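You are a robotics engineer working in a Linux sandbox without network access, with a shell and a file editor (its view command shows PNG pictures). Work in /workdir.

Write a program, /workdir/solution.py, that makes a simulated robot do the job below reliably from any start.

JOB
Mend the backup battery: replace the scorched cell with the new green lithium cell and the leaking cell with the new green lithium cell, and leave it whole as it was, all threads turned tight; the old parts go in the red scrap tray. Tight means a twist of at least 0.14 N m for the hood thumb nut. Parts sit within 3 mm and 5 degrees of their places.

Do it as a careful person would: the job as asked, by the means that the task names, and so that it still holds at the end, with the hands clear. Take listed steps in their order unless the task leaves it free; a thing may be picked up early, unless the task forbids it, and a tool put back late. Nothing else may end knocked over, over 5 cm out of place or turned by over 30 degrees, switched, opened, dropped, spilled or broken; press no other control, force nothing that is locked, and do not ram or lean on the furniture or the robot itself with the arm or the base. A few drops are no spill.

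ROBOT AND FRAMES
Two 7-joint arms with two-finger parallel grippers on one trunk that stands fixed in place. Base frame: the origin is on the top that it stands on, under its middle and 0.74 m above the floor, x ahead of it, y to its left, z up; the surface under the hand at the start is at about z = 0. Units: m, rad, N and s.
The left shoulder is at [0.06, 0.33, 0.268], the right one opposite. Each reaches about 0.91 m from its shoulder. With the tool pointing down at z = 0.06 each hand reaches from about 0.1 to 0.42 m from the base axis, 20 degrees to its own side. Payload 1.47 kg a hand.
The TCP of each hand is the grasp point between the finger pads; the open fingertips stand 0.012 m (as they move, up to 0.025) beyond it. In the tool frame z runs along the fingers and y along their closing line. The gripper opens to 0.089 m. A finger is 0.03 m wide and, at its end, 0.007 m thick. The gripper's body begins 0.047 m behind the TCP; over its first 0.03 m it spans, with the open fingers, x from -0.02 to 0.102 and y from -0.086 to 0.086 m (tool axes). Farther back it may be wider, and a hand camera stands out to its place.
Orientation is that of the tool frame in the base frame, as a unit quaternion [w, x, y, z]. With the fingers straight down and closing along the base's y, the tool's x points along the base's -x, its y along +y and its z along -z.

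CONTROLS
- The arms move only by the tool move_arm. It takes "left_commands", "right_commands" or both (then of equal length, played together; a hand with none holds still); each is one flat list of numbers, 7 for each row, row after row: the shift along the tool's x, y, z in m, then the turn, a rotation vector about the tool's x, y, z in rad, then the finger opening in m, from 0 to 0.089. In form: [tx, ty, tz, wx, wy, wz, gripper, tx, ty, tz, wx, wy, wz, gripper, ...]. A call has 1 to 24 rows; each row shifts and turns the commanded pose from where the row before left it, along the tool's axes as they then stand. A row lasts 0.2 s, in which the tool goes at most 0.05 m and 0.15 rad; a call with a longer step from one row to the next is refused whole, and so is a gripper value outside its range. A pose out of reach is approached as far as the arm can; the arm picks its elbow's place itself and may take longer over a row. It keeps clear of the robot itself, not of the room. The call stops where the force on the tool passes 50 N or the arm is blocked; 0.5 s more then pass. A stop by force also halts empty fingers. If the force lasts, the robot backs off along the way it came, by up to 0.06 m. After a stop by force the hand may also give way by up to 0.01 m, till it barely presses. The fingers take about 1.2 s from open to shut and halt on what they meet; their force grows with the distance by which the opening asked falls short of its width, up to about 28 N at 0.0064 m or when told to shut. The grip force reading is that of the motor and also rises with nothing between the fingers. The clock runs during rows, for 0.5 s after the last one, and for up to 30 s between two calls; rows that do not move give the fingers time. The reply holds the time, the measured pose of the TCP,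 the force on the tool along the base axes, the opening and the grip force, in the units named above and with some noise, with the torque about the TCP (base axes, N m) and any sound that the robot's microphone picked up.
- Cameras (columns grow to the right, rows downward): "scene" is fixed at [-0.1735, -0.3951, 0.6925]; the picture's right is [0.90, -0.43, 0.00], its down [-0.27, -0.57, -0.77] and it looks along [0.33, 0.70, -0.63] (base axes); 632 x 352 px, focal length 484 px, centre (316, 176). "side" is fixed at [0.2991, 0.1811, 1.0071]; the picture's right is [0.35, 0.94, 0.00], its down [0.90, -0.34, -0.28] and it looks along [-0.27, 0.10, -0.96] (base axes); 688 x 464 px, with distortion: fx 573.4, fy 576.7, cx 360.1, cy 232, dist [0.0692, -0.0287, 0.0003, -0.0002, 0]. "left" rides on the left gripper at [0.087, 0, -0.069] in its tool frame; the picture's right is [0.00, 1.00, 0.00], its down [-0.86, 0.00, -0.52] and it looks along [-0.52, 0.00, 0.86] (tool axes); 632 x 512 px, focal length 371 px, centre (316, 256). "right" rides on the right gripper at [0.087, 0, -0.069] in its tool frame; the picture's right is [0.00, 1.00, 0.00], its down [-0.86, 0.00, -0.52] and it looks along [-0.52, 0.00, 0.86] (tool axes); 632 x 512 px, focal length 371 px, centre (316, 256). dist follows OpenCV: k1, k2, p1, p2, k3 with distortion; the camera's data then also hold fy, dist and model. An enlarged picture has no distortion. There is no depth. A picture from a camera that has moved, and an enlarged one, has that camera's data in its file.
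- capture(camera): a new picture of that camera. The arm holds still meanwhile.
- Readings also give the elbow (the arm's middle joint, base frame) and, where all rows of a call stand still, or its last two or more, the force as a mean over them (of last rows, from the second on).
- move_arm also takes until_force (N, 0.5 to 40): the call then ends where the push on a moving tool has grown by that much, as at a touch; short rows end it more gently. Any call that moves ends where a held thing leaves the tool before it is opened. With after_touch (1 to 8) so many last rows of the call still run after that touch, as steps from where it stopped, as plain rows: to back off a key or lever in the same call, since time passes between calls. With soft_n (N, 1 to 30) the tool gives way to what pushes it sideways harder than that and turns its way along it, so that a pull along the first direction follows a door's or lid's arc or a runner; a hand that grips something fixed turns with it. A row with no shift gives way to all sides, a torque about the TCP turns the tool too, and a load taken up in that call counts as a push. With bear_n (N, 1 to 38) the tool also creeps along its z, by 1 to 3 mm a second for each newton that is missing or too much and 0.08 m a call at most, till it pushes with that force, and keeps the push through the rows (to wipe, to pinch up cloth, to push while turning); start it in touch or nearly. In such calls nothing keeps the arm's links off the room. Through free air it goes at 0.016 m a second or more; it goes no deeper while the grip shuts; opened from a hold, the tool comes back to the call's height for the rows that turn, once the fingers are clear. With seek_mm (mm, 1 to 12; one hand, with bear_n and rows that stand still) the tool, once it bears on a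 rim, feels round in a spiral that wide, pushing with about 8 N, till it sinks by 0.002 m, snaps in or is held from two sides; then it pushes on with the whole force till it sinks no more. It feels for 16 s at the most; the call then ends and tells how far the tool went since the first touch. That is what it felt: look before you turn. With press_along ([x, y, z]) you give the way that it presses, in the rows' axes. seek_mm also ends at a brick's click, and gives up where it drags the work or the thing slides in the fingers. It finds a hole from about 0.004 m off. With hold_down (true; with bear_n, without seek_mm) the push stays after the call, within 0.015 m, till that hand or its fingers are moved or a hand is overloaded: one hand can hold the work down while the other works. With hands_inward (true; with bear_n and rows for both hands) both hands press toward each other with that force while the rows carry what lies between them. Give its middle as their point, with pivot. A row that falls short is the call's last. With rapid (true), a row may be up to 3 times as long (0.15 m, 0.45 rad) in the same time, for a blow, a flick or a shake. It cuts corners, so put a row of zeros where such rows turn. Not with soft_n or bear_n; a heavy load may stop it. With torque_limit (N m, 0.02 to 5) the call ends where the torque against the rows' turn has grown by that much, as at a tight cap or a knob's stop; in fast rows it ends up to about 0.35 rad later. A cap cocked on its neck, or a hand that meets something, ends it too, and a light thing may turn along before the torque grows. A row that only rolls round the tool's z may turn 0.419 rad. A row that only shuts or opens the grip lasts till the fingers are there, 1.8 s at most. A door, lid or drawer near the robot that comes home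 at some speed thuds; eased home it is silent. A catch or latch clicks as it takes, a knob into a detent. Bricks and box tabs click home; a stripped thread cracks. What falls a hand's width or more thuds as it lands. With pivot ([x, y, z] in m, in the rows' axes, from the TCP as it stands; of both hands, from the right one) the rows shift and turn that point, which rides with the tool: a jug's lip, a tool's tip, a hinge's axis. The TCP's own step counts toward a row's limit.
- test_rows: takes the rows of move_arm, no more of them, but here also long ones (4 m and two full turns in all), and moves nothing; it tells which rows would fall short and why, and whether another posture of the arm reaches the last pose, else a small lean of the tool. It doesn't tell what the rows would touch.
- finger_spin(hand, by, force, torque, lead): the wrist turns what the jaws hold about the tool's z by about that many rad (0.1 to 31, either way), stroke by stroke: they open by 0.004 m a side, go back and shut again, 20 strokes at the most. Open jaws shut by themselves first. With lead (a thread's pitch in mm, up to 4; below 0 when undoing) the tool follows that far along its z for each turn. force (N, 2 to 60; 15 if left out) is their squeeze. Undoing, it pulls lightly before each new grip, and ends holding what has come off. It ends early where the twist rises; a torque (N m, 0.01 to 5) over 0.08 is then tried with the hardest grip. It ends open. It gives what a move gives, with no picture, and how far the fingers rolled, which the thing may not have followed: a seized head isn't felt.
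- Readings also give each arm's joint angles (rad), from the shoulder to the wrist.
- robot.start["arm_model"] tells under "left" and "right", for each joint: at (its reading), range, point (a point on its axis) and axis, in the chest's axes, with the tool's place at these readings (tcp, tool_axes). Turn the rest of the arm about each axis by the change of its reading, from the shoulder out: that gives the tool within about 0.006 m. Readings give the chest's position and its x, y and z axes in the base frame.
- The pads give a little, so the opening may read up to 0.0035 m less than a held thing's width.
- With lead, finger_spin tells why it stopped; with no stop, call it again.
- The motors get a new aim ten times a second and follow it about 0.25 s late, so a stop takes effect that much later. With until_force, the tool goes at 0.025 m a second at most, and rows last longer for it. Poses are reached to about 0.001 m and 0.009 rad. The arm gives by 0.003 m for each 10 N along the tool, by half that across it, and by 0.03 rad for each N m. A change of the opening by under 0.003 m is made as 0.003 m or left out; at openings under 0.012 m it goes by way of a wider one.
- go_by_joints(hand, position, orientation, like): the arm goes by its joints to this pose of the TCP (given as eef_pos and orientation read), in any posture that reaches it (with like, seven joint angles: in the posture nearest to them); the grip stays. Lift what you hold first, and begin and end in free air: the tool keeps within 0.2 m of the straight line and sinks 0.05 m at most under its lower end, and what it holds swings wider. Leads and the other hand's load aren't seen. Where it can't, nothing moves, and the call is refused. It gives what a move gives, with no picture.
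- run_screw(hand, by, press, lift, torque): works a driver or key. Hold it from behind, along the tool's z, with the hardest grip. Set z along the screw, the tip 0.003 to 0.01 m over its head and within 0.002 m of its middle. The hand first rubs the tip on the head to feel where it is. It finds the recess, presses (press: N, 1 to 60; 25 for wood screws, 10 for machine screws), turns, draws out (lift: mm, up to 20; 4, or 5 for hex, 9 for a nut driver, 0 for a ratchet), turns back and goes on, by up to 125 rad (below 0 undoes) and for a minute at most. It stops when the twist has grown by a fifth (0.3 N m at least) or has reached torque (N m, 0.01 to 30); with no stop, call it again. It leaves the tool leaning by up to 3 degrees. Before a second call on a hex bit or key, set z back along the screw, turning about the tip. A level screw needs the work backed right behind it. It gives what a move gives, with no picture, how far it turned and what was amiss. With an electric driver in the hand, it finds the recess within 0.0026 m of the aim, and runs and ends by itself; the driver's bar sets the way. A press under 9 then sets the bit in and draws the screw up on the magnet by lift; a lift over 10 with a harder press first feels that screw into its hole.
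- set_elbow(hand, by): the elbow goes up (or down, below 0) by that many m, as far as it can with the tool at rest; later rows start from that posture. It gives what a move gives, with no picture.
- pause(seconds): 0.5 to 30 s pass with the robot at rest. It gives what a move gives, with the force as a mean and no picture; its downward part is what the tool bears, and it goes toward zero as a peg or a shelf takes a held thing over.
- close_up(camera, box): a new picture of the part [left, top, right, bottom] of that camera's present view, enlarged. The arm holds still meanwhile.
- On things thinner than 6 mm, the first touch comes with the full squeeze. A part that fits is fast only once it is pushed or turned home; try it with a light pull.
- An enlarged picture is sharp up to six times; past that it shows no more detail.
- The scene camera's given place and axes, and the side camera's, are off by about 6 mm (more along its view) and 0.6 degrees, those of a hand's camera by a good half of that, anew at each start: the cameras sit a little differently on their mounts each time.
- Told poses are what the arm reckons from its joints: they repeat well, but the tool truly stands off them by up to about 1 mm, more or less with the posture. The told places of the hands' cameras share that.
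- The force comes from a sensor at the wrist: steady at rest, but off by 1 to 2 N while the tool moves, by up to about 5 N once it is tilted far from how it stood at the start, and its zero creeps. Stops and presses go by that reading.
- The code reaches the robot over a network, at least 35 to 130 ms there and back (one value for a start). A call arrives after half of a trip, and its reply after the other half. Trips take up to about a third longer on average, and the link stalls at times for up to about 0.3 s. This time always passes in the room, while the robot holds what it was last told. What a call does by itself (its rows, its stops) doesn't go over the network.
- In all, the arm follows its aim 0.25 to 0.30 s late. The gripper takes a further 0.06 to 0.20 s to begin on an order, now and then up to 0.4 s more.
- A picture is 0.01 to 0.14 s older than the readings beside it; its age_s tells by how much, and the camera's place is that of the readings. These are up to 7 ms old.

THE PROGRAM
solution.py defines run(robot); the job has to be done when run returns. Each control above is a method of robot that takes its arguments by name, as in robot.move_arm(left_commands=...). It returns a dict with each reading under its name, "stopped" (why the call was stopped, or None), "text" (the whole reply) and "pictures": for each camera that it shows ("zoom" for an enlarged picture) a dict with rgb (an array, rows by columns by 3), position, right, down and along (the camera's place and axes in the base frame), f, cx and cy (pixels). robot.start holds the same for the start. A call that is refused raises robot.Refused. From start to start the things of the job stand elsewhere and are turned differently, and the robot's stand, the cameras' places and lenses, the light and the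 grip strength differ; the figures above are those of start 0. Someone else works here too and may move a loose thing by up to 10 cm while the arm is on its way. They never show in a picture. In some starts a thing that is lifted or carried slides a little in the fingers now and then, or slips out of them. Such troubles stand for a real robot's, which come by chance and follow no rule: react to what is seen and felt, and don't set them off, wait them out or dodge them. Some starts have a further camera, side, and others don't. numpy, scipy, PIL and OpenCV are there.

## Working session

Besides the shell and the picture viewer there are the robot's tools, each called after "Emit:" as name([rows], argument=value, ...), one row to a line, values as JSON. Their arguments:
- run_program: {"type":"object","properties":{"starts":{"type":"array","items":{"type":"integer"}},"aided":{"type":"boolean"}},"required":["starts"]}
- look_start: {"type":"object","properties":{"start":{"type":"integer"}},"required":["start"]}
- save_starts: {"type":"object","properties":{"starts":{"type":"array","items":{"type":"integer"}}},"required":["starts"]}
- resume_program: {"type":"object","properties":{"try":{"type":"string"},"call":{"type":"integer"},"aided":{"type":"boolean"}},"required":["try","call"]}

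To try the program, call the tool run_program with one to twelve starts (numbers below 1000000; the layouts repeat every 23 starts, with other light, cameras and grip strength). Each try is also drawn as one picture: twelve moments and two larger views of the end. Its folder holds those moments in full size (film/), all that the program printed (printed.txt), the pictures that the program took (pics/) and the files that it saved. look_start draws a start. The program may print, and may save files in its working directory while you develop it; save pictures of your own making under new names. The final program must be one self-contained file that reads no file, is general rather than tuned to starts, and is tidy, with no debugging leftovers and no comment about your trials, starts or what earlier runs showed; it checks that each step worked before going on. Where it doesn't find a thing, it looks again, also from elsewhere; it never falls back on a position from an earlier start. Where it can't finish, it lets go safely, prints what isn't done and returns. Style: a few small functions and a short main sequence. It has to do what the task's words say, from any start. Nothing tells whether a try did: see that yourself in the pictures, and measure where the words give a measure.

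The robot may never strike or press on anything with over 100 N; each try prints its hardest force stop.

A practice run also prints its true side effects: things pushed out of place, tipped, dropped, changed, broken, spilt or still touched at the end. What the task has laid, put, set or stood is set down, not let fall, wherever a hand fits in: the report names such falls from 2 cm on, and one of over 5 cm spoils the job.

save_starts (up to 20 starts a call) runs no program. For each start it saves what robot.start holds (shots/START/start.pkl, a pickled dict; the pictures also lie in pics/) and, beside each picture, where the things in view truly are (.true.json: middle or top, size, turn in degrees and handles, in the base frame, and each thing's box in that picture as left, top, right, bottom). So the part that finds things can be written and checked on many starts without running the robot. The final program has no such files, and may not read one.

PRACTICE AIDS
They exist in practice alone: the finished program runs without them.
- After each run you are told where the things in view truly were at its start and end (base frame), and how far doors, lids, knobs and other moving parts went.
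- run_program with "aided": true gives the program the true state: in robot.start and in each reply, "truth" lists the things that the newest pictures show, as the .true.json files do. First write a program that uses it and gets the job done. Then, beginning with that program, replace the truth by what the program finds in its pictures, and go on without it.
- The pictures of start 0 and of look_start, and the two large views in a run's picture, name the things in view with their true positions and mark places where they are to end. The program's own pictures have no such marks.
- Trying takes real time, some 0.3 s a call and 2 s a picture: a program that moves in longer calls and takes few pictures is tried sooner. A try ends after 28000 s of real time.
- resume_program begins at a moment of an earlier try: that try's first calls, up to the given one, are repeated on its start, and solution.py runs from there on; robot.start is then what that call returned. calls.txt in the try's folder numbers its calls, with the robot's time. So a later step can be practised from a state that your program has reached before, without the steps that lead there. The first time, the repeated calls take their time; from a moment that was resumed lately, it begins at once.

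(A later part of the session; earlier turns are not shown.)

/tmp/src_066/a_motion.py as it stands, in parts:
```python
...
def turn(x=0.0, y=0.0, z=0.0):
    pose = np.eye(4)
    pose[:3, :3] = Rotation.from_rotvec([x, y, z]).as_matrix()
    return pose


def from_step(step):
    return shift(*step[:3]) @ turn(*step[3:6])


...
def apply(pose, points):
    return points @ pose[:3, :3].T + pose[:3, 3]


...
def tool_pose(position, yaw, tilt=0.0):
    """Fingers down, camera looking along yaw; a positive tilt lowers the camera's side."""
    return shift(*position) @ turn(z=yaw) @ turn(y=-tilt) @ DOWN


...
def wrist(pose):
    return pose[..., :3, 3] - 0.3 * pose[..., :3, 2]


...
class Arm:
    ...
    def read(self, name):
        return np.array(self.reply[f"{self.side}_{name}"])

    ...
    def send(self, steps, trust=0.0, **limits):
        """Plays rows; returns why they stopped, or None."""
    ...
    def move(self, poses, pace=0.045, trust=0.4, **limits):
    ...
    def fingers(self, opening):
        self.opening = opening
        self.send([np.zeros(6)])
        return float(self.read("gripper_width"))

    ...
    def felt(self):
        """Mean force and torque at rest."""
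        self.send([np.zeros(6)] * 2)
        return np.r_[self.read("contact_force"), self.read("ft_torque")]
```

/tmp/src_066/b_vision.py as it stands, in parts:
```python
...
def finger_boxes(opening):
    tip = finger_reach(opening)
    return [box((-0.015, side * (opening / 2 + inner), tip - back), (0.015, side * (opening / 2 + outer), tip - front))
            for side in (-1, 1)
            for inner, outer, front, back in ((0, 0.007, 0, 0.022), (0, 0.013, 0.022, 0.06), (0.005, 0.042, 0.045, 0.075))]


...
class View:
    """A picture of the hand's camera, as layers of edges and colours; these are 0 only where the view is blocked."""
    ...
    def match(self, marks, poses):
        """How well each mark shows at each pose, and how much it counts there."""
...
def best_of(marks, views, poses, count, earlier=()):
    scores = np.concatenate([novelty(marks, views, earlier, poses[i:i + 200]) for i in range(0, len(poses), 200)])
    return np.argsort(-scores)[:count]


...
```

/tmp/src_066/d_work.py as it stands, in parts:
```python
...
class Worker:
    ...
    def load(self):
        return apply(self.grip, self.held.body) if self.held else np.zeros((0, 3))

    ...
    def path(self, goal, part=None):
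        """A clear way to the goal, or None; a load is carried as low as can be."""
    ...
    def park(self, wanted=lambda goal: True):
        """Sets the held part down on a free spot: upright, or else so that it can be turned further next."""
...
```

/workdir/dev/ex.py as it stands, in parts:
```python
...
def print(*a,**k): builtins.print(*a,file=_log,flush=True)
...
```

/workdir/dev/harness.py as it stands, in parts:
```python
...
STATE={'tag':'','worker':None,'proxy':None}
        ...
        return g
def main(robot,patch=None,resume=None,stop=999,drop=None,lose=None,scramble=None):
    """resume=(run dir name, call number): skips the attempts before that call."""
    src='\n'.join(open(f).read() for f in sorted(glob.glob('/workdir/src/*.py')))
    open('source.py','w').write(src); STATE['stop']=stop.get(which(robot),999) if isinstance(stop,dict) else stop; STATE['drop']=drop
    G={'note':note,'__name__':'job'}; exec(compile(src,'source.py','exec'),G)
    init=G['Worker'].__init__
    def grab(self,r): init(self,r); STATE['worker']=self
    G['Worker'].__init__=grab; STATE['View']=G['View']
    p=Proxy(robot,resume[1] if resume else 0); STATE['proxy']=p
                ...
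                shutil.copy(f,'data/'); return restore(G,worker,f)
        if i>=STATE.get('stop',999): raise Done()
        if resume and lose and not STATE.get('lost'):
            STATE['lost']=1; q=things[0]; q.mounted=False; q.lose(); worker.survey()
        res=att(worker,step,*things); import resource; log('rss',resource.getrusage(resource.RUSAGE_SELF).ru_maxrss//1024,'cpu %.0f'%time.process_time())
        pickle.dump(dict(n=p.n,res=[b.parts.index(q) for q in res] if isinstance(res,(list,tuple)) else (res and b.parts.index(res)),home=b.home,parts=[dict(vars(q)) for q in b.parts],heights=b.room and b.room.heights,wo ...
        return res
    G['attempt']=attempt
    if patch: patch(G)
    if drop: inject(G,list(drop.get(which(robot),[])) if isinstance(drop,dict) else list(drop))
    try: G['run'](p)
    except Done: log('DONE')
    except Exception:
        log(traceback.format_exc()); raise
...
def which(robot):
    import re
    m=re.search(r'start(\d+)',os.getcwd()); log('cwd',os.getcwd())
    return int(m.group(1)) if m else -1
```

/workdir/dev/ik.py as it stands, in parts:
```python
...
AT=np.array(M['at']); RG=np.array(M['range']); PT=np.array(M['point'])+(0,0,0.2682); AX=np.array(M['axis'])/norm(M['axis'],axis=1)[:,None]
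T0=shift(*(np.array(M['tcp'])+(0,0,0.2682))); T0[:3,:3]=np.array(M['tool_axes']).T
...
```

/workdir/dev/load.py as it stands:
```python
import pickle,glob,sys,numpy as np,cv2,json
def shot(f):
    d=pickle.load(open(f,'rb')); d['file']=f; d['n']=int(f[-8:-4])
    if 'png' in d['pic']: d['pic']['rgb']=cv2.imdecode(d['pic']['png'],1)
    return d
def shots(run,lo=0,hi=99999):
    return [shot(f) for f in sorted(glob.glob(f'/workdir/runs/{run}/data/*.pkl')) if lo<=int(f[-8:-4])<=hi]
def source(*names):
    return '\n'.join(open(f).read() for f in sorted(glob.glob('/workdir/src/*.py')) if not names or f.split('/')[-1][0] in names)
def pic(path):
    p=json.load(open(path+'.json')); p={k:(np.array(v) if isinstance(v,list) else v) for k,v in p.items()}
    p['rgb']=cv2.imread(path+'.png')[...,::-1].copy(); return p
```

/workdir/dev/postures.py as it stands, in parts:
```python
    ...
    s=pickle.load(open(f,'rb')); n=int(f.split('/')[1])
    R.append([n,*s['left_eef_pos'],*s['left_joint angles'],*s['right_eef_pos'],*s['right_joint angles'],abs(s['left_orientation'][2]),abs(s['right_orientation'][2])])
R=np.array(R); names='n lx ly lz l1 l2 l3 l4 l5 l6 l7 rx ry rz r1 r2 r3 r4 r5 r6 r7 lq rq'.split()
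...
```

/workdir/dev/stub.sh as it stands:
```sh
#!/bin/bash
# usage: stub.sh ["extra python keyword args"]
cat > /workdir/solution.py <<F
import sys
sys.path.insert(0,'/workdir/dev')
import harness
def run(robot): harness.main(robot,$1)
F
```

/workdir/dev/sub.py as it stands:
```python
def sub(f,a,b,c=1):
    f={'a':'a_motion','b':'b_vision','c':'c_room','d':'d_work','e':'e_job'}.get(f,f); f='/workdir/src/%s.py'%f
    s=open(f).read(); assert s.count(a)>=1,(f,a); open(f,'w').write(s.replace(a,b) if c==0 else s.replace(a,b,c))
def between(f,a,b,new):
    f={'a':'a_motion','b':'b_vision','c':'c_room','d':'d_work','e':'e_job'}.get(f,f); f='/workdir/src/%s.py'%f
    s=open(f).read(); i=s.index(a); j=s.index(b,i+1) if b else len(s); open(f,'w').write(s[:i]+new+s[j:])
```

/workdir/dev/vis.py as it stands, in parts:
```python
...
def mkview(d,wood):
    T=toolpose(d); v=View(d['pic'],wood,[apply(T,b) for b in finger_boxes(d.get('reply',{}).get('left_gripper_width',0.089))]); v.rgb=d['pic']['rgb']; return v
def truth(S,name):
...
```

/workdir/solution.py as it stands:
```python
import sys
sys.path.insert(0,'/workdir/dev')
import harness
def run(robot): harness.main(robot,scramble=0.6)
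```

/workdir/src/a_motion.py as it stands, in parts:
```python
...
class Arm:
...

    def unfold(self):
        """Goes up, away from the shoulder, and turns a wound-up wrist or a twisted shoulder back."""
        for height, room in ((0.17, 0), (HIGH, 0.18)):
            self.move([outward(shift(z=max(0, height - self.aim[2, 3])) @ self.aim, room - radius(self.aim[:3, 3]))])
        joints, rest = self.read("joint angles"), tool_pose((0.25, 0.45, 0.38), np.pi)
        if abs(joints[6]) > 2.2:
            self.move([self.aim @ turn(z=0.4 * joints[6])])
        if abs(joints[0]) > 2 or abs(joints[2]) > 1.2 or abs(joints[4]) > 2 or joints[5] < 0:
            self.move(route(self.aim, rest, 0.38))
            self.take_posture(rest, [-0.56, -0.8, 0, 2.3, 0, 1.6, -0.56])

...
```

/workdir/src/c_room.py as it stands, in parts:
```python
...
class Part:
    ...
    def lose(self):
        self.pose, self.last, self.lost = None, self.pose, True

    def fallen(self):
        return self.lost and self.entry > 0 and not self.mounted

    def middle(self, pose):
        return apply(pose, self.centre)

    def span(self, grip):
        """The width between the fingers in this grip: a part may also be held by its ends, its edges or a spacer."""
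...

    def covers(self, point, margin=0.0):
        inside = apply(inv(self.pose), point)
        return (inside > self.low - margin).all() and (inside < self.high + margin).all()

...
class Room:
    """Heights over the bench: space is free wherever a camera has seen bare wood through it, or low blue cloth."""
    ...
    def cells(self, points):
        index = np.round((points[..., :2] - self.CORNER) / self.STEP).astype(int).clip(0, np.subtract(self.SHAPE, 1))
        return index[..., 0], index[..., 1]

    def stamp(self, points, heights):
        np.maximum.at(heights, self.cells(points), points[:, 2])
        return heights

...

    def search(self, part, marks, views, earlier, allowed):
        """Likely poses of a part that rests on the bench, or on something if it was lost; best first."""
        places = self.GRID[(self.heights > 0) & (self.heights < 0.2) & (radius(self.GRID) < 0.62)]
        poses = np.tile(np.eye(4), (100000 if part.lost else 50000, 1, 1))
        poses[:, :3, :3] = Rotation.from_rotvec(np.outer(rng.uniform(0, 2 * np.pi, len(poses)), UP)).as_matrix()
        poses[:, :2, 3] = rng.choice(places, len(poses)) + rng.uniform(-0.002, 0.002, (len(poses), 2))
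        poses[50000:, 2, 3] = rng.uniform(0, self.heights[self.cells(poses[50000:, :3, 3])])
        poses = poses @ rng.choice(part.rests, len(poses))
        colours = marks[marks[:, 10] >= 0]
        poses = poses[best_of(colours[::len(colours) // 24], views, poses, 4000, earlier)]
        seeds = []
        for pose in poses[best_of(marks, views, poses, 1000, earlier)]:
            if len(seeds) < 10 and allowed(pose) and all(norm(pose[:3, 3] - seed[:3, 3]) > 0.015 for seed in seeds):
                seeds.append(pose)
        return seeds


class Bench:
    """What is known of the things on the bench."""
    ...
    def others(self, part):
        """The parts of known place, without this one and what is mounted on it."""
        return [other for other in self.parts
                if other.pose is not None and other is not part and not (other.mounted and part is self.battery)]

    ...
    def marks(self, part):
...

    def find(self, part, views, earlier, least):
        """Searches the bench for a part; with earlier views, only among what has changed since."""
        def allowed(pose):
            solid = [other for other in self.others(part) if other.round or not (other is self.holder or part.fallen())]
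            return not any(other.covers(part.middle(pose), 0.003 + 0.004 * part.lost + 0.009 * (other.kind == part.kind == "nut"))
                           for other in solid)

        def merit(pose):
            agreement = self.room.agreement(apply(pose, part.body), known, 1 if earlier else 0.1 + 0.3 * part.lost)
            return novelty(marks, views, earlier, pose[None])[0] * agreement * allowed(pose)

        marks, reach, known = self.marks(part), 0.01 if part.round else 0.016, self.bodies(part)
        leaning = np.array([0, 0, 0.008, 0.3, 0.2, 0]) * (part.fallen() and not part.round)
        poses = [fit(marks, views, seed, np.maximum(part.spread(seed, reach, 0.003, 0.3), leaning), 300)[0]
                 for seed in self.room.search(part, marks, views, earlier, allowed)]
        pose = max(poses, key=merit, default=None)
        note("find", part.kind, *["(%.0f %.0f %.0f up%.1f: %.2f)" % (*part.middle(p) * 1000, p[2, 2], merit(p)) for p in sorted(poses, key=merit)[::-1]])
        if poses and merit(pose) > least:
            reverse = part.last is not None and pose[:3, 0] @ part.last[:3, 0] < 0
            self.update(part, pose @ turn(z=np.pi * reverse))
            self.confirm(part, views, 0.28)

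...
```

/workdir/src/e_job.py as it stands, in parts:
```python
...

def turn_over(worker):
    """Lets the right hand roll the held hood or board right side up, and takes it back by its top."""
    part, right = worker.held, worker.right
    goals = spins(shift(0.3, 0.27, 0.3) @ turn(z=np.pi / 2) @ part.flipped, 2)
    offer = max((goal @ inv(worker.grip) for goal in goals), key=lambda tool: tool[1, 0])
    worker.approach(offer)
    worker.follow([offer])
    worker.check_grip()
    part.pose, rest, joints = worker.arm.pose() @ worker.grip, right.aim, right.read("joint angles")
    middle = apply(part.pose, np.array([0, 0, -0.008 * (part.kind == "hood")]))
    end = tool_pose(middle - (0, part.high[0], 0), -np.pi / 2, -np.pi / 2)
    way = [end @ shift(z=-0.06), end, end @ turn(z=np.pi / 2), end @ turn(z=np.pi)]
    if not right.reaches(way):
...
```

```bash
cd /workdir && PYTHONPATH=dev python3 - <<'E'
from sub import *
sub('c','''    def covers(self, point, margin=0.0):
        inside = apply(inv(self.pose), point)
        return (inside > self.low - margin).all() and (inside < self.high + margin).all()''','''    def covers(self, points, margin=0.0):
        inside = apply(inv(self.pose), points)
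        return ((inside > self.low - margin) & (inside < self.high + margin)).all(-1)''')
sub('c','''        colours = marks[marks[:, 10] >= 0]
        poses = poses[best_of(colours[::len(colours) // 24], views, poses, 4000, earlier)]''','''        poses, colours = poses[possible(part, poses)], marks[marks[:, 10] >= 0]
        poses = poses[best_of(colours[::len(colours) // 24], views, poses, 4000, earlier)]''')
sub('c','def search(self, part, marks, views, earlier, allowed):','def search(self, part, marks, views, earlier, possible):')
sub('c','if len(seeds) < 10 and allowed(pose) and all(','if len(seeds) < 10 and all(')
between('c','    def find(self, part, views, earlier, least):','        def merit(pose):','''    def possible(self, part, poses):
        """Which of these poses keep the part's core out of the other parts; a fallen part may lie in or on the wider ones."""
        core = part.centre + np.outer((-0.022, 0, 0.022) if part.cell else 0, UP)
        core = core @ poses[:, :3, :3].swapaxes(1, 2) + poses[:, None, :3, 3]
        inside = np.zeros(core.shape[:2], bool)
        for other in self.others(part):
            if other.round or not (other is self.holder or part.fallen()):
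                inside |= other.covers(core, 0.003 + 0.004 * part.lost + 0.009 * (other.kind == part.kind == "nut"))
            elif other is self.battery and part.cell:
                floor = self.room.stamp(apply(other.pose, other.body), 0 * self.room.heights)
                inside |= core[..., 2] < floor[self.room.cells(core)] + 0.004
        return ~inside.any(1)

    def find(self, part, views, earlier, least):
        """Searches the bench for a part; with earlier views, only among what has changed since."""
''')
sub('c','* agreement * allowed(pose)','* agreement * self.possible(part, pose[None])[0]')
sub('c','self.room.search(part, marks, views, earlier, allowed)','self.room.search(part, marks, views, earlier, self.possible)')
E
cat > /tmp/t_lost.py <<'E'
import sys; sys.path.insert(0,'/workdir/dev')
from load import *
lines=[]
def note(*a,**k):
    if a[0]=='find': lines.append(' '.join(a[2:5]))
src=source() if len(sys.argv)<2 or sys.argv[1]=='new' else '\n'.join(open(f).read() for f in sorted(glob.glob('/tmp/src_066/*.py')))
exec(src)
def views_of(S,wood):
    out=[]
    for d in S:
        r=d['reply']; w_,x,y,z=r['left_orientation']
        T=from_step(np.r_[r['left_eef_pos'],Rotation.from_quat([x,y,z,w_]).as_rotvec()])
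        out.append(View(d['pic'],wood,[apply(T,p) for p in finger_boxes(r['left_gripper_width'])]))
    return out
seen=set()
for c in pickle.load(open('/tmp/cases.pk','rb')):
    kind=c['kind'].split(' 0.')[0]; key=(c['run'],kind,c['tag'][:16])
    if not c['truth'] or c['first'] is None or 'cell' not in kind or key in seen or c['run'][:3]<'029': continue
    if c['run'] in('036_start109','037_start109','038_start110'): continue
    seen.add(key); run=c['run']
    S=[shot(f'/workdir/runs/{run}/data/%04d.pkl'%n) for n in c['caps']]; st=S[-1]['state']; View.mount=st['mount']
    V=views_of(S,st['wood']); F=views_of(shots(run,c['first'],c['first']+45)[:10],st['wood'])
    b=Bench(); byk={}
    for k,pose,m,seat in st['parts']: byk.setdefault(k,[]).append((pose,m,seat))
    for p in b.parts:
        if byk.get(p.kind): p.pose,p.mounted,p.seat=byk[p.kind].pop(0)
    truth=[o['centre'] for d in S for o in d['truth'] if 'cell' in o['name'] and 'holder' not in o['name']]
    loose=[p for p in b.parts if p.kind==kind and not p.mounted and not(p.pose is not None and b.tray.covers(p.middle(p.pose)*(1,1,.3)))]
    part=max(loose,key=lambda p:9 if p.pose is None else min(norm(p.middle(p.pose)-t) for t in truth))
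    part.lose(); b.room=Room(V); lines.clear(); b.find(part,V,F,0.17)
    err=part.pose is not None and min(norm(part.middle(part.pose)-t) for t in truth)
    print(run,kind,'err %.0f'%(err*1000) if part.pose is not None else 'NONE',lines[0],flush=True)
E
(python3 /tmp/t_lost.py new > /tmp/new.txt 2>&1 &  python3 /tmp/t_lost.py old > /tmp/old.txt 2>&1; wait); echo NEW; cat /tmp/new.txt; echo OLD; cut -c1-70 /tmp/old.txt
```

```text
NEW
029_start16 new cell err 2 (287 393 9 up0.0: 0.46) (287 392 9 up0.0: 0.41) (287 391 8 up0.0: 0.35)
029_start16 new cell err 1 (318 318 8 up0.0: 0.50) (318 317 7 up0.0: 0.41) (316 318 7 up0.0: 0.36)
030_start16 new cell err 2 (243 520 7 up0.0: 0.38) (243 520 7 up0.0: 0.38) (243 520 8 up0.0: 0.31)
030_start17 new cell NONE (523 226 58 up1.0: 0.07) (494 221 95 up0.0: 0.06) (544 119 15 up0.0: 0.05)
030_start5 new cell err 1 (297 246 8 up0.0: 0.49) (297 246 8 up0.0: 0.39) (297 246 8 up0.0: 0.39)
034_start76 new cell err 1 (273 459 8 up0.0: 0.35) (273 458 9 up0.0: 0.30) (274 457 8 up0.0: 0.28)
037_start122 new cell err 0 (265 465 9 up0.0: 0.44) (265 466 8 up0.0: 0.40) (265 464 9 up0.0: 0.34)
044_start132 new cell err 1 (129 261 9 up0.0: 0.42) (129 262 8 up0.0: 0.40) (129 261 9 up0.0: 0.36)
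044_start137 new cell err 1 (114 281 10 up0.0: 0.30) (120 287 8 up0.0: 0.29) (120 287 8 up0.0: 0.29)
050_start140 new cell err 0 (241 355 10 up0.0: 0.46) (241 355 9 up0.0: 0.42) (241 355 9 up0.0: 0.42)
058_start408 new cell err 1 (271 529 9 up0.0: 0.45) (269 531 8 up0.0: 0.38) (271 529 9 up0.0: 0.36)
060_start15 new cell err 1 (255 482 12 up0.0: 0.43) (255 481 10 up0.0: 0.42) (255 480 10 up0.0: 0.40)
065_start639 new cell err 0 (185 595 9 up0.0: 0.44) (185 594 11 up0.0: 0.41) (184 595 8 up0.0: 0.39)
066_start600 new cell err 1 (243 456 8 up0.0: 0.32) (243 456 9 up0.0: 0.24) (248 457 8 up0.0: 0.18)
066_start612 new cell err 1 (317 341 10 up0.0: 0.43) (317 341 9 up0.0: 0.39) (317 340 8 up0.0: 0.32)
067_start615 new cell err 3 (456 614 7 up0.0: 0.37) (456 614 7 up0.0: 0.37) (454 615 6 up0.0: 0.34)
067_start615 old cell err 1 (205 -5 9 up0.0: 0.37) (206 -6 9 up0.0: 0.29) (174 17 10 up0.0: 0.27)
OLD
029_start16 new cell err 2 (287 393 9 up0.0: 0.46) (287 394 8 up0.0: 0
029_start16 new cell err 1 (318 318 8 up0.0: 0.50) (319 317 9 up0.0: 0
030_start16 new cell err 2 (243 520 7 up0.0: 0.38) (244 521 6 up0.0: 0
030_start17 new cell NONE (523 227 57 up1.0: 0.07) (538 119 21 up0.0: 
030_start5 new cell err 1 (297 246 8 up0.0: 0.49) (296 246 8 up0.0: 0.
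034_start76 new cell err 1 (273 459 7 up0.0: 0.33) (273 459 7 up0.0: 0
037_start122 new cell err 0 (265 465 9 up0.0: 0.44) (264 466 8 up0.0: 
044_start132 new cell err 1 (129 261 9 up0.0: 0.42) (129 261 9 up0.0: 
044_start137 new cell err 1 (114 281 10 up0.0: 0.30) (119 288 8 up0.0:
050_start140 new cell err 0 (241 355 10 up0.0: 0.46) (241 355 9 up0.0:
058_start408 new cell err 1 (271 529 9 up0.0: 0.45) (272 531 8 up0.0: 
060_start15 new cell err 1 (255 482 9 up0.0: 0.48) (255 482 9 up0.0: 0
065_start639 new cell err 0 (185 595 9 up0.0: 0.44) (185 594 9 up0.0: 
066_start600 new cell err 1 (243 456 8 up0.0: 0.32) (243 456 8 up0.0: 
066_start612 new cell err 1 (316 341 9 up0.0: 0.44) (323 336 9 up0.0: 
067_start615 new cell err 3 (456 614 7 up0.0: 0.37) (455 614 6 up0.0: 
067_start615 old cell err 27 (271 134 49 up0.0: 0.37) (237 130 6 up0.0
```

```bash
cd /workdir && cat dev/ik.py | head -40; sed -n 1,30p dev/near.py | cut -c1-220; grep -n "#259 " runs/067_start616/log.txt | cut -c1-500
```

```text
from vis import *
M=pickle.load(open(glob.glob('/workdir/shots/*/start.pkl')[0],'rb'))['arm_model']['left']
AT=np.array(M['at']); RG=np.array(M['range']); PT=np.array(M['point'])+(0,0,0.2682); AX=np.array(M['axis'])/norm(M['axis'],axis=1)[:,None]
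T0=shift(*(np.array(M['tcp'])+(0,0,0.2682))); T0[:3,:3]=np.array(M['tool_axes']).T
def fk(q):
    T=np.eye(4); R=Rotation.from_rotvec(AX*(q-AT)[:,None]).as_matrix(); Jm=[]
    for i in range(7):
        Jm.append((T[:3,:3]@AX[i],apply(T,PT[i]))); A=np.eye(4); A[:3,:3]=R[i]; A[:3,3]=PT[i]-R[i]@PT[i]; T=T@A
    T=T@T0
    return T,np.array([np.r_[np.cross(a,T[:3,3]-p),a] for a,p in Jm]).T
def step(q,goal,lock=False,it=12):
    for _ in range(it):
        T,Jm=fk(q); e=np.r_[goal[:3,3]-T[:3,3],Rotation.from_matrix(goal[:3,:3]@T[:3,:3].T).as_rotvec()]
        if norm(e)<3e-4: return q,True
        if lock: Jm[:,2]=0
        for k in range(3):
            d=Jm.T@np.linalg.solve(Jm@Jm.T+1e-5*np.eye(6),e); hit=((q+d<RG[:,0])&(q-RG[:,0]<1e-3))|((q+d>RG[:,1])&(RG[:,1]-q<1e-3))
            if not hit.any(): break
            Jm[:,hit]=0
        q=(q+d/max(1,abs(d).max()/0.3)).clip(*RG.T)
    return q,norm(e)<3e-3
def track(q,poses,lock=False):
    here=fk(q)[0]
    for p in poses:
        w=to_step(inv(here)@p); n=int(max(norm(w[:3])/0.04,norm(w[3:])/0.15))+1
        for k in range(1,n+1):
            q,ok=step(q,here@from_step(w*k/n),lock)
            if not ok: return q,False
        here=p
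    return q,True
"""usage: near.py PREFIX...: near misses in harness logs."""
import glob,re,sys,numpy as np
for pre in sys.argv[1:]:
  for f in sorted(glob.glob(f'/workdir/runs/{pre}*/log.txt')):
    L=open(f).read().split('\n'); step=''; out=[]; tw=[]
    for i,l in enumerate(L):
        if l.startswith('====='): step=l[6:].split('@')[0].strip()
        m=re.match(r'#(\d+) \S+ (\w+) (\w) (\d+) (.*?)p \[([^\]]*)\] F \[([^\]]*)\] Tz (\S+)',l)
        if m:
            F=np.array(m.group(7).split(','),float)
            if 'leant' in l: out.append(f'{step} #{m.group(1)} '+re.search(r'the \w+ [\w ]*leant.*?N',l).group(0) if re.search(r'the \w+ [\w ]*leant.*?N',l) else f'{step} #{m.group(1)} leant')
            if np.linalg.norm(F)>9: out.append(f'{step} #{m.group(1)} F{F.tolist()} at {m.group(6)}')
            for w in ('thud','crack'):
                if w in l: out.append(f'{step} #{m.group(1)} {w}')
            if 'seek_mm' in l: out.append(f'{step} #{m.group(1)} seek')
        if l.startswith('confirm'):
            k=re.match(r'confirm (\D+) ([0-9.]+)',l)
            if k and 0.22<float(k.group(2))<(0.3 if 'batt' in l else 0.37): out.append(f'{step} confirm {k.group(1)} {k.group(2)}')
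        if l.startswith('   between') and 0.15<float(l.split()[1])<0.34: out.append(f'{step} between {l.split()[1]}')
        if l.startswith('TROUBLE'): out.append(f'{step} {l[:70]}')
        if 'SLID' in l: out.append(f'{step} slid')
        if l.startswith('   twists'): tw.append(l.split()[-1].strip(']'))
        if l.startswith('rings'):
            v=[np.array(x.split(),float) for x in re.findall(r'\[([^\]]*)\]',l)]; s=np.sort(v[0]); li=np.sort(np.delete(v[1],v[0].argmax()))
            if s[-1]<0.85 or s[-2]>0.55 or li[1]-li[0]<0.7: out.append('rings '+l)
    print(f.split('/')[3],'twists',tw[-4:],*['\n    '+o for o in out[:14]],'...' if len(out)>14 else '')
190:#259 259/240 move l 6 {'until_force': 4} p [0.0888, 0.5616, 0.0439] F [0.1, -0.4, 0.3] Tz 0.0 w 0.018 J [-0.8, 0.7, 0.3, 2.6, 2.0, -1.1, 0.3] STOP stopped in row 6 (left hand): the arm was blocked (forearm on somethin the left forearm leant on something, up to 56 N hardest press of base, trunk or arm so far: 55 N stops so far: 1
```

```bash
cd /workdir && cat > /tmp/t_fore.py <<'E'
import sys; sys.path.insert(0,'/workdir/dev')
from load import *
note=lambda *a,**k:None
exec(source())
from ik import *
import re
def links(q):
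    T=np.eye(4); R=Rotation.from_rotvec(AX*(q-AT)[:,None]).as_matrix(); P=[]
    for i in range(7):
        P.append(apply(T,PT[i])); A=np.eye(4); A[:3,:3]=R[i]; A[:3,3]=PT[i]-R[i]@PT[i]; T=T@A
    return np.array(P),T@T0
P,T=links(np.array([-0.8,0.7,0.3,2.6,2.0,-1.1,0.3])); print(P.round(3)); print(T.round(2)); print(wrist(T))
rows=[]
for f in sorted(glob.glob('/workdir/runs/0[4-6]*/log.txt')):
    tag='';best={}
    for l in open(f):
        if l.startswith('====='): tag=' '.join(l.split()[1:-2])
        m=re.match(r'#(\d+) .* (?:move|set_|go_b) l .* p \[([^\]]*)\].*J \[([^\]]*)\]',l)
        if m and float(m.group(2).split(',')[2])<0.09:
            q=np.array([float(x) for x in m.group(3).split(',')])
            if q[5]>0.5: continue
            P,T=links(q); z=P[4:6,2].min()
            if z<best.get(tag,(9,))[0]: best[tag]=(z,m.group(1),P[4].round(2),P[5].round(2),q,round(T[2,2],2))
    rows+=[(v[0],f.split('/')[3],k,*v[1:]) for k,v in best.items()]
for r in sorted(rows,key=lambda r:r[0])[:22]: print('%.3f'%r[0],*r[1:])
E
python3 /tmp/t_fore.py
```

```text
[[0.06  0.33  0.268]
 [0.06  0.33  0.268]
 [0.192 0.465 0.492]
 [0.229 0.482 0.46 ]
 [0.291 0.442 0.117]
 [0.291 0.442 0.117]
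 [0.19  0.513 0.125]]
[[-0.51  0.42 -0.75  0.08]
 [ 0.19  0.91  0.38  0.57]
 [ 0.84  0.05 -0.55  0.04]
 [ 0.    0.    0.    1.  ]]
[0.30275531 0.45647052 0.20746186]
0.101 040_start110 stand up spares 225 [0.05 0.67 0.1 ] [0.05 0.67 0.1 ] [-1.4  0.8 -0.2  2.3 -2.  -1.1 -0. ] -0.58
0.105 058_start400 place new cell 250 [0.2  0.7  0.11] [0.2  0.7  0.11] [-1.6  0.9  0.4  2.1 -2.8 -1.   0.4] -0.56
0.112 067_start616 stand up spares 152 [0.43 0.58 0.11] [0.43 0.58 0.11] [-0.6  0.9 -0.   1.9  2.6 -1.2 -0.2] -0.61
0.114 058_start409 stand up spares 148 [0.43 0.58 0.11] [0.43 0.58 0.11] [-0.5  0.9 -0.1  1.9  2.6 -1.2 -0.3] -0.57
0.117 057_start400 place new cell 244 [0.04 0.59 0.12] [0.04 0.59 0.12] [-1.3  0.7 -0.3  2.6 -2.  -1.1 -0.3] -0.55
0.117 058_start409 lay once new cell 236 [0.3  0.24 0.12] [0.3  0.24 0.12] [-0.   0.7  0.3  2.6  1.9 -1.1  0.2] -0.56
0.117 067_start616 lay once new cell 259 [0.29 0.44 0.12] [0.29 0.44 0.12] [-0.8  0.7  0.3  2.6  2.  -1.1  0.3] -0.55
0.126 044_start133 stand up spares 709 [0.42 0.61 0.13] [0.42 0.61 0.13] [-0.4  0.9 -0.3  1.9  2.7 -1.1 -0.4] -0.6
0.147 058_start409 place new cell 275 [0.31 0.21 0.15] [0.31 0.21 0.15] [-0.   0.6  0.4  2.6  2.  -1.1  0.1] -0.61
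0.226 058_start409 battery 178 [0.42 0.64 0.23] [0.42 0.64 0.23] [-1.3  0.8  0.7  1.9  2.5 -1.4 -3. ] -0.78
0.228 066_start612 place new cell 497 [0.4  0.42 0.23] [0.4  0.42 0.23] [ 1.9 -0.7 -2.1  2.4  2.7 -0.8 -2.1] -0.9
0.242 058_start408 stand up spares 100 [0.17 0.47 0.24] [0.17 0.47 0.24] [ 0.5 -0.9 -1.6  3.  -0.3  0.3 -1.4] -0.68
0.242 054_start316 stand up spares 94 [0.17 0.47 0.24] [0.17 0.47 0.24] [ 0.5 -0.9 -1.6  3.  -0.4  0.3 -1.3] -0.7
0.247 067_start615 place new cell 1878 [0.4  0.51 0.25] [0.4  0.51 0.25] [-0.2  0.4 -0.3  2.3 -0.1  0.3  1.9] -0.98
0.250 067_start615 stand up spares 100 [0.17 0.51 0.25] [0.17 0.51 0.25] [ 0.5 -0.9 -1.6  2.9 -0.4  0.3 -1.2] -0.71
0.257 054_start316 mount board 913 [0.22 0.01 0.26] [0.22 0.01 0.26] [ 1.2  0.3 -0.1  2.4  0.   0.5 -0.5] -1.0
0.258 058_start408 mount nut 1517 [0.25 0.14 0.26] [0.25 0.14 0.26] [ 0.8  0.1  0.   2.7 -0.   0.4 -0.2] -1.0
0.258 067_start620 mount nut 1123 [0.18 0.09 0.26] [0.18 0.09 0.26] [ 1.1  0.1 -0.   2.7  0.   0.4 -0. ] -1.0
0.258 044_start131 take off hood 448 [0.25 0.03 0.26] [0.25 0.03 0.26] [ 0.8  0.3  0.2  2.4 -0.1  0.5 -0.4] -1.0
0.258 044_start121 take off board 426 [0.11 0.04 0.26] [0.11 0.04 0.26] [ 0.8  0.2  0.6  2.6 -0.2  0.5  0.3] -0.99
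0.259 067_start614 mount hood 906 [0.27 0.16 0.26] [0.27 0.16 0.26] [ 1.   0.1 -0.3  2.7  0.   0.4 -1.1] -1.0
0.259 067_start620 take off nut 658 [0.18 0.09 0.26] [0.18 0.09 0.26] [ 1.4  0.1 -0.3  2.7  0.1  0.4  0.2] -1.0
```

```bash
cd /workdir && PYTHONPATH=dev python3 - <<'E'
from sub import *
sub('a','''    def unfold(self):
''','''    def twisted(self):
        joints = self.read("joint angles")
        return abs(joints[0]) > 2 or abs(joints[2]) > 1.2 or abs(joints[4]) > 2 or joints[5] < 0

    def unfold(self):
''')
sub('a','''        joints, rest = self.read("joint angles"), tool_pose((0.25, 0.45, 0.38), np.pi)
        if abs(joints[6]) > 2.2:
            self.move([self.aim @ turn(z=0.4 * joints[6])])
        if abs(joints[0]) > 2 or abs(joints[2]) > 1.2 or abs(joints[4]) > 2 or joints[5] < 0:
''','''        wound, rest = self.read("joint angles")[6], tool_pose((0.25, 0.45, 0.38), np.pi)
        if abs(wound) > 2.2:
            self.move([self.aim @ turn(z=0.4 * wound)])
        if self.twisted():
''')
sub('e','''        turn_over(worker)
    worker.park()
''','''        turn_over(worker)
    worker.park()
    if part.pose[2, 2] > 0.999 and worker.arm.twisted():
        worker.arm.unfold()
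''')
E
python3 - <<'E'
s=open('/workdir/dev/harness.py').read()
s=s.replace("lose=None,scramble=None):","lose=None,scramble=None,slips=None):")
s=s.replace("    if patch: patch(G)\n","    if patch: patch(G)\n    if slips: slipping(G,which(robot),slips)\n")
s+='''
def slipping(G,n,plan):
    """plan: kinds to drop, each once, at a random point of a random carry."""
    R=np.random.default_rng(n+11); plan=list(plan.get(n,plan.get(None)) if isinstance(plan,dict) else plan); send=G['Arm'].send
    def hooked(arm,steps,trust=0.0,**limits):
        w=STATE['worker']
        if w and arm is w.arm and w.held and w.held.kind in plan and len(steps)>=5 and not limits and R.uniform()<(0.6 if w.held.kind=='old cell' else 0.3):
            plan.remove(w.held.kind); k=int(R.integers(1,len(steps))); send(arm,steps[:k],trust)
            note('INJECT slip',w.held.kind,arm.pose()[:3,3]); arm.fingers(w.held.span(w.grip)+0.008); arm.felt(); arm.fingers(0.0)
            return 'the held thing left the tool'
        return send(arm,steps,trust,**limits)
    G['Arm'].send=hooked
'''
open('/workdir/dev/harness.py','w').write(s)
E
bash dev/stub.sh "slips=['old cell','old cell','new cell']"; python3 -c "
for n in range(700,724): print(n,n%23,end='; ')"
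```

```text
700 10; 701 11; 702 12; 703 13; 704 14; 705 15; 706 16; 707 17; 708 18; 709 19; 710 20; 711 21; 712 22; 713 0; 714 1; 715 2; 716 3; 717 4; 718 5; 719 6; 720 7; 721 8; 722 9; 723 10; 
```

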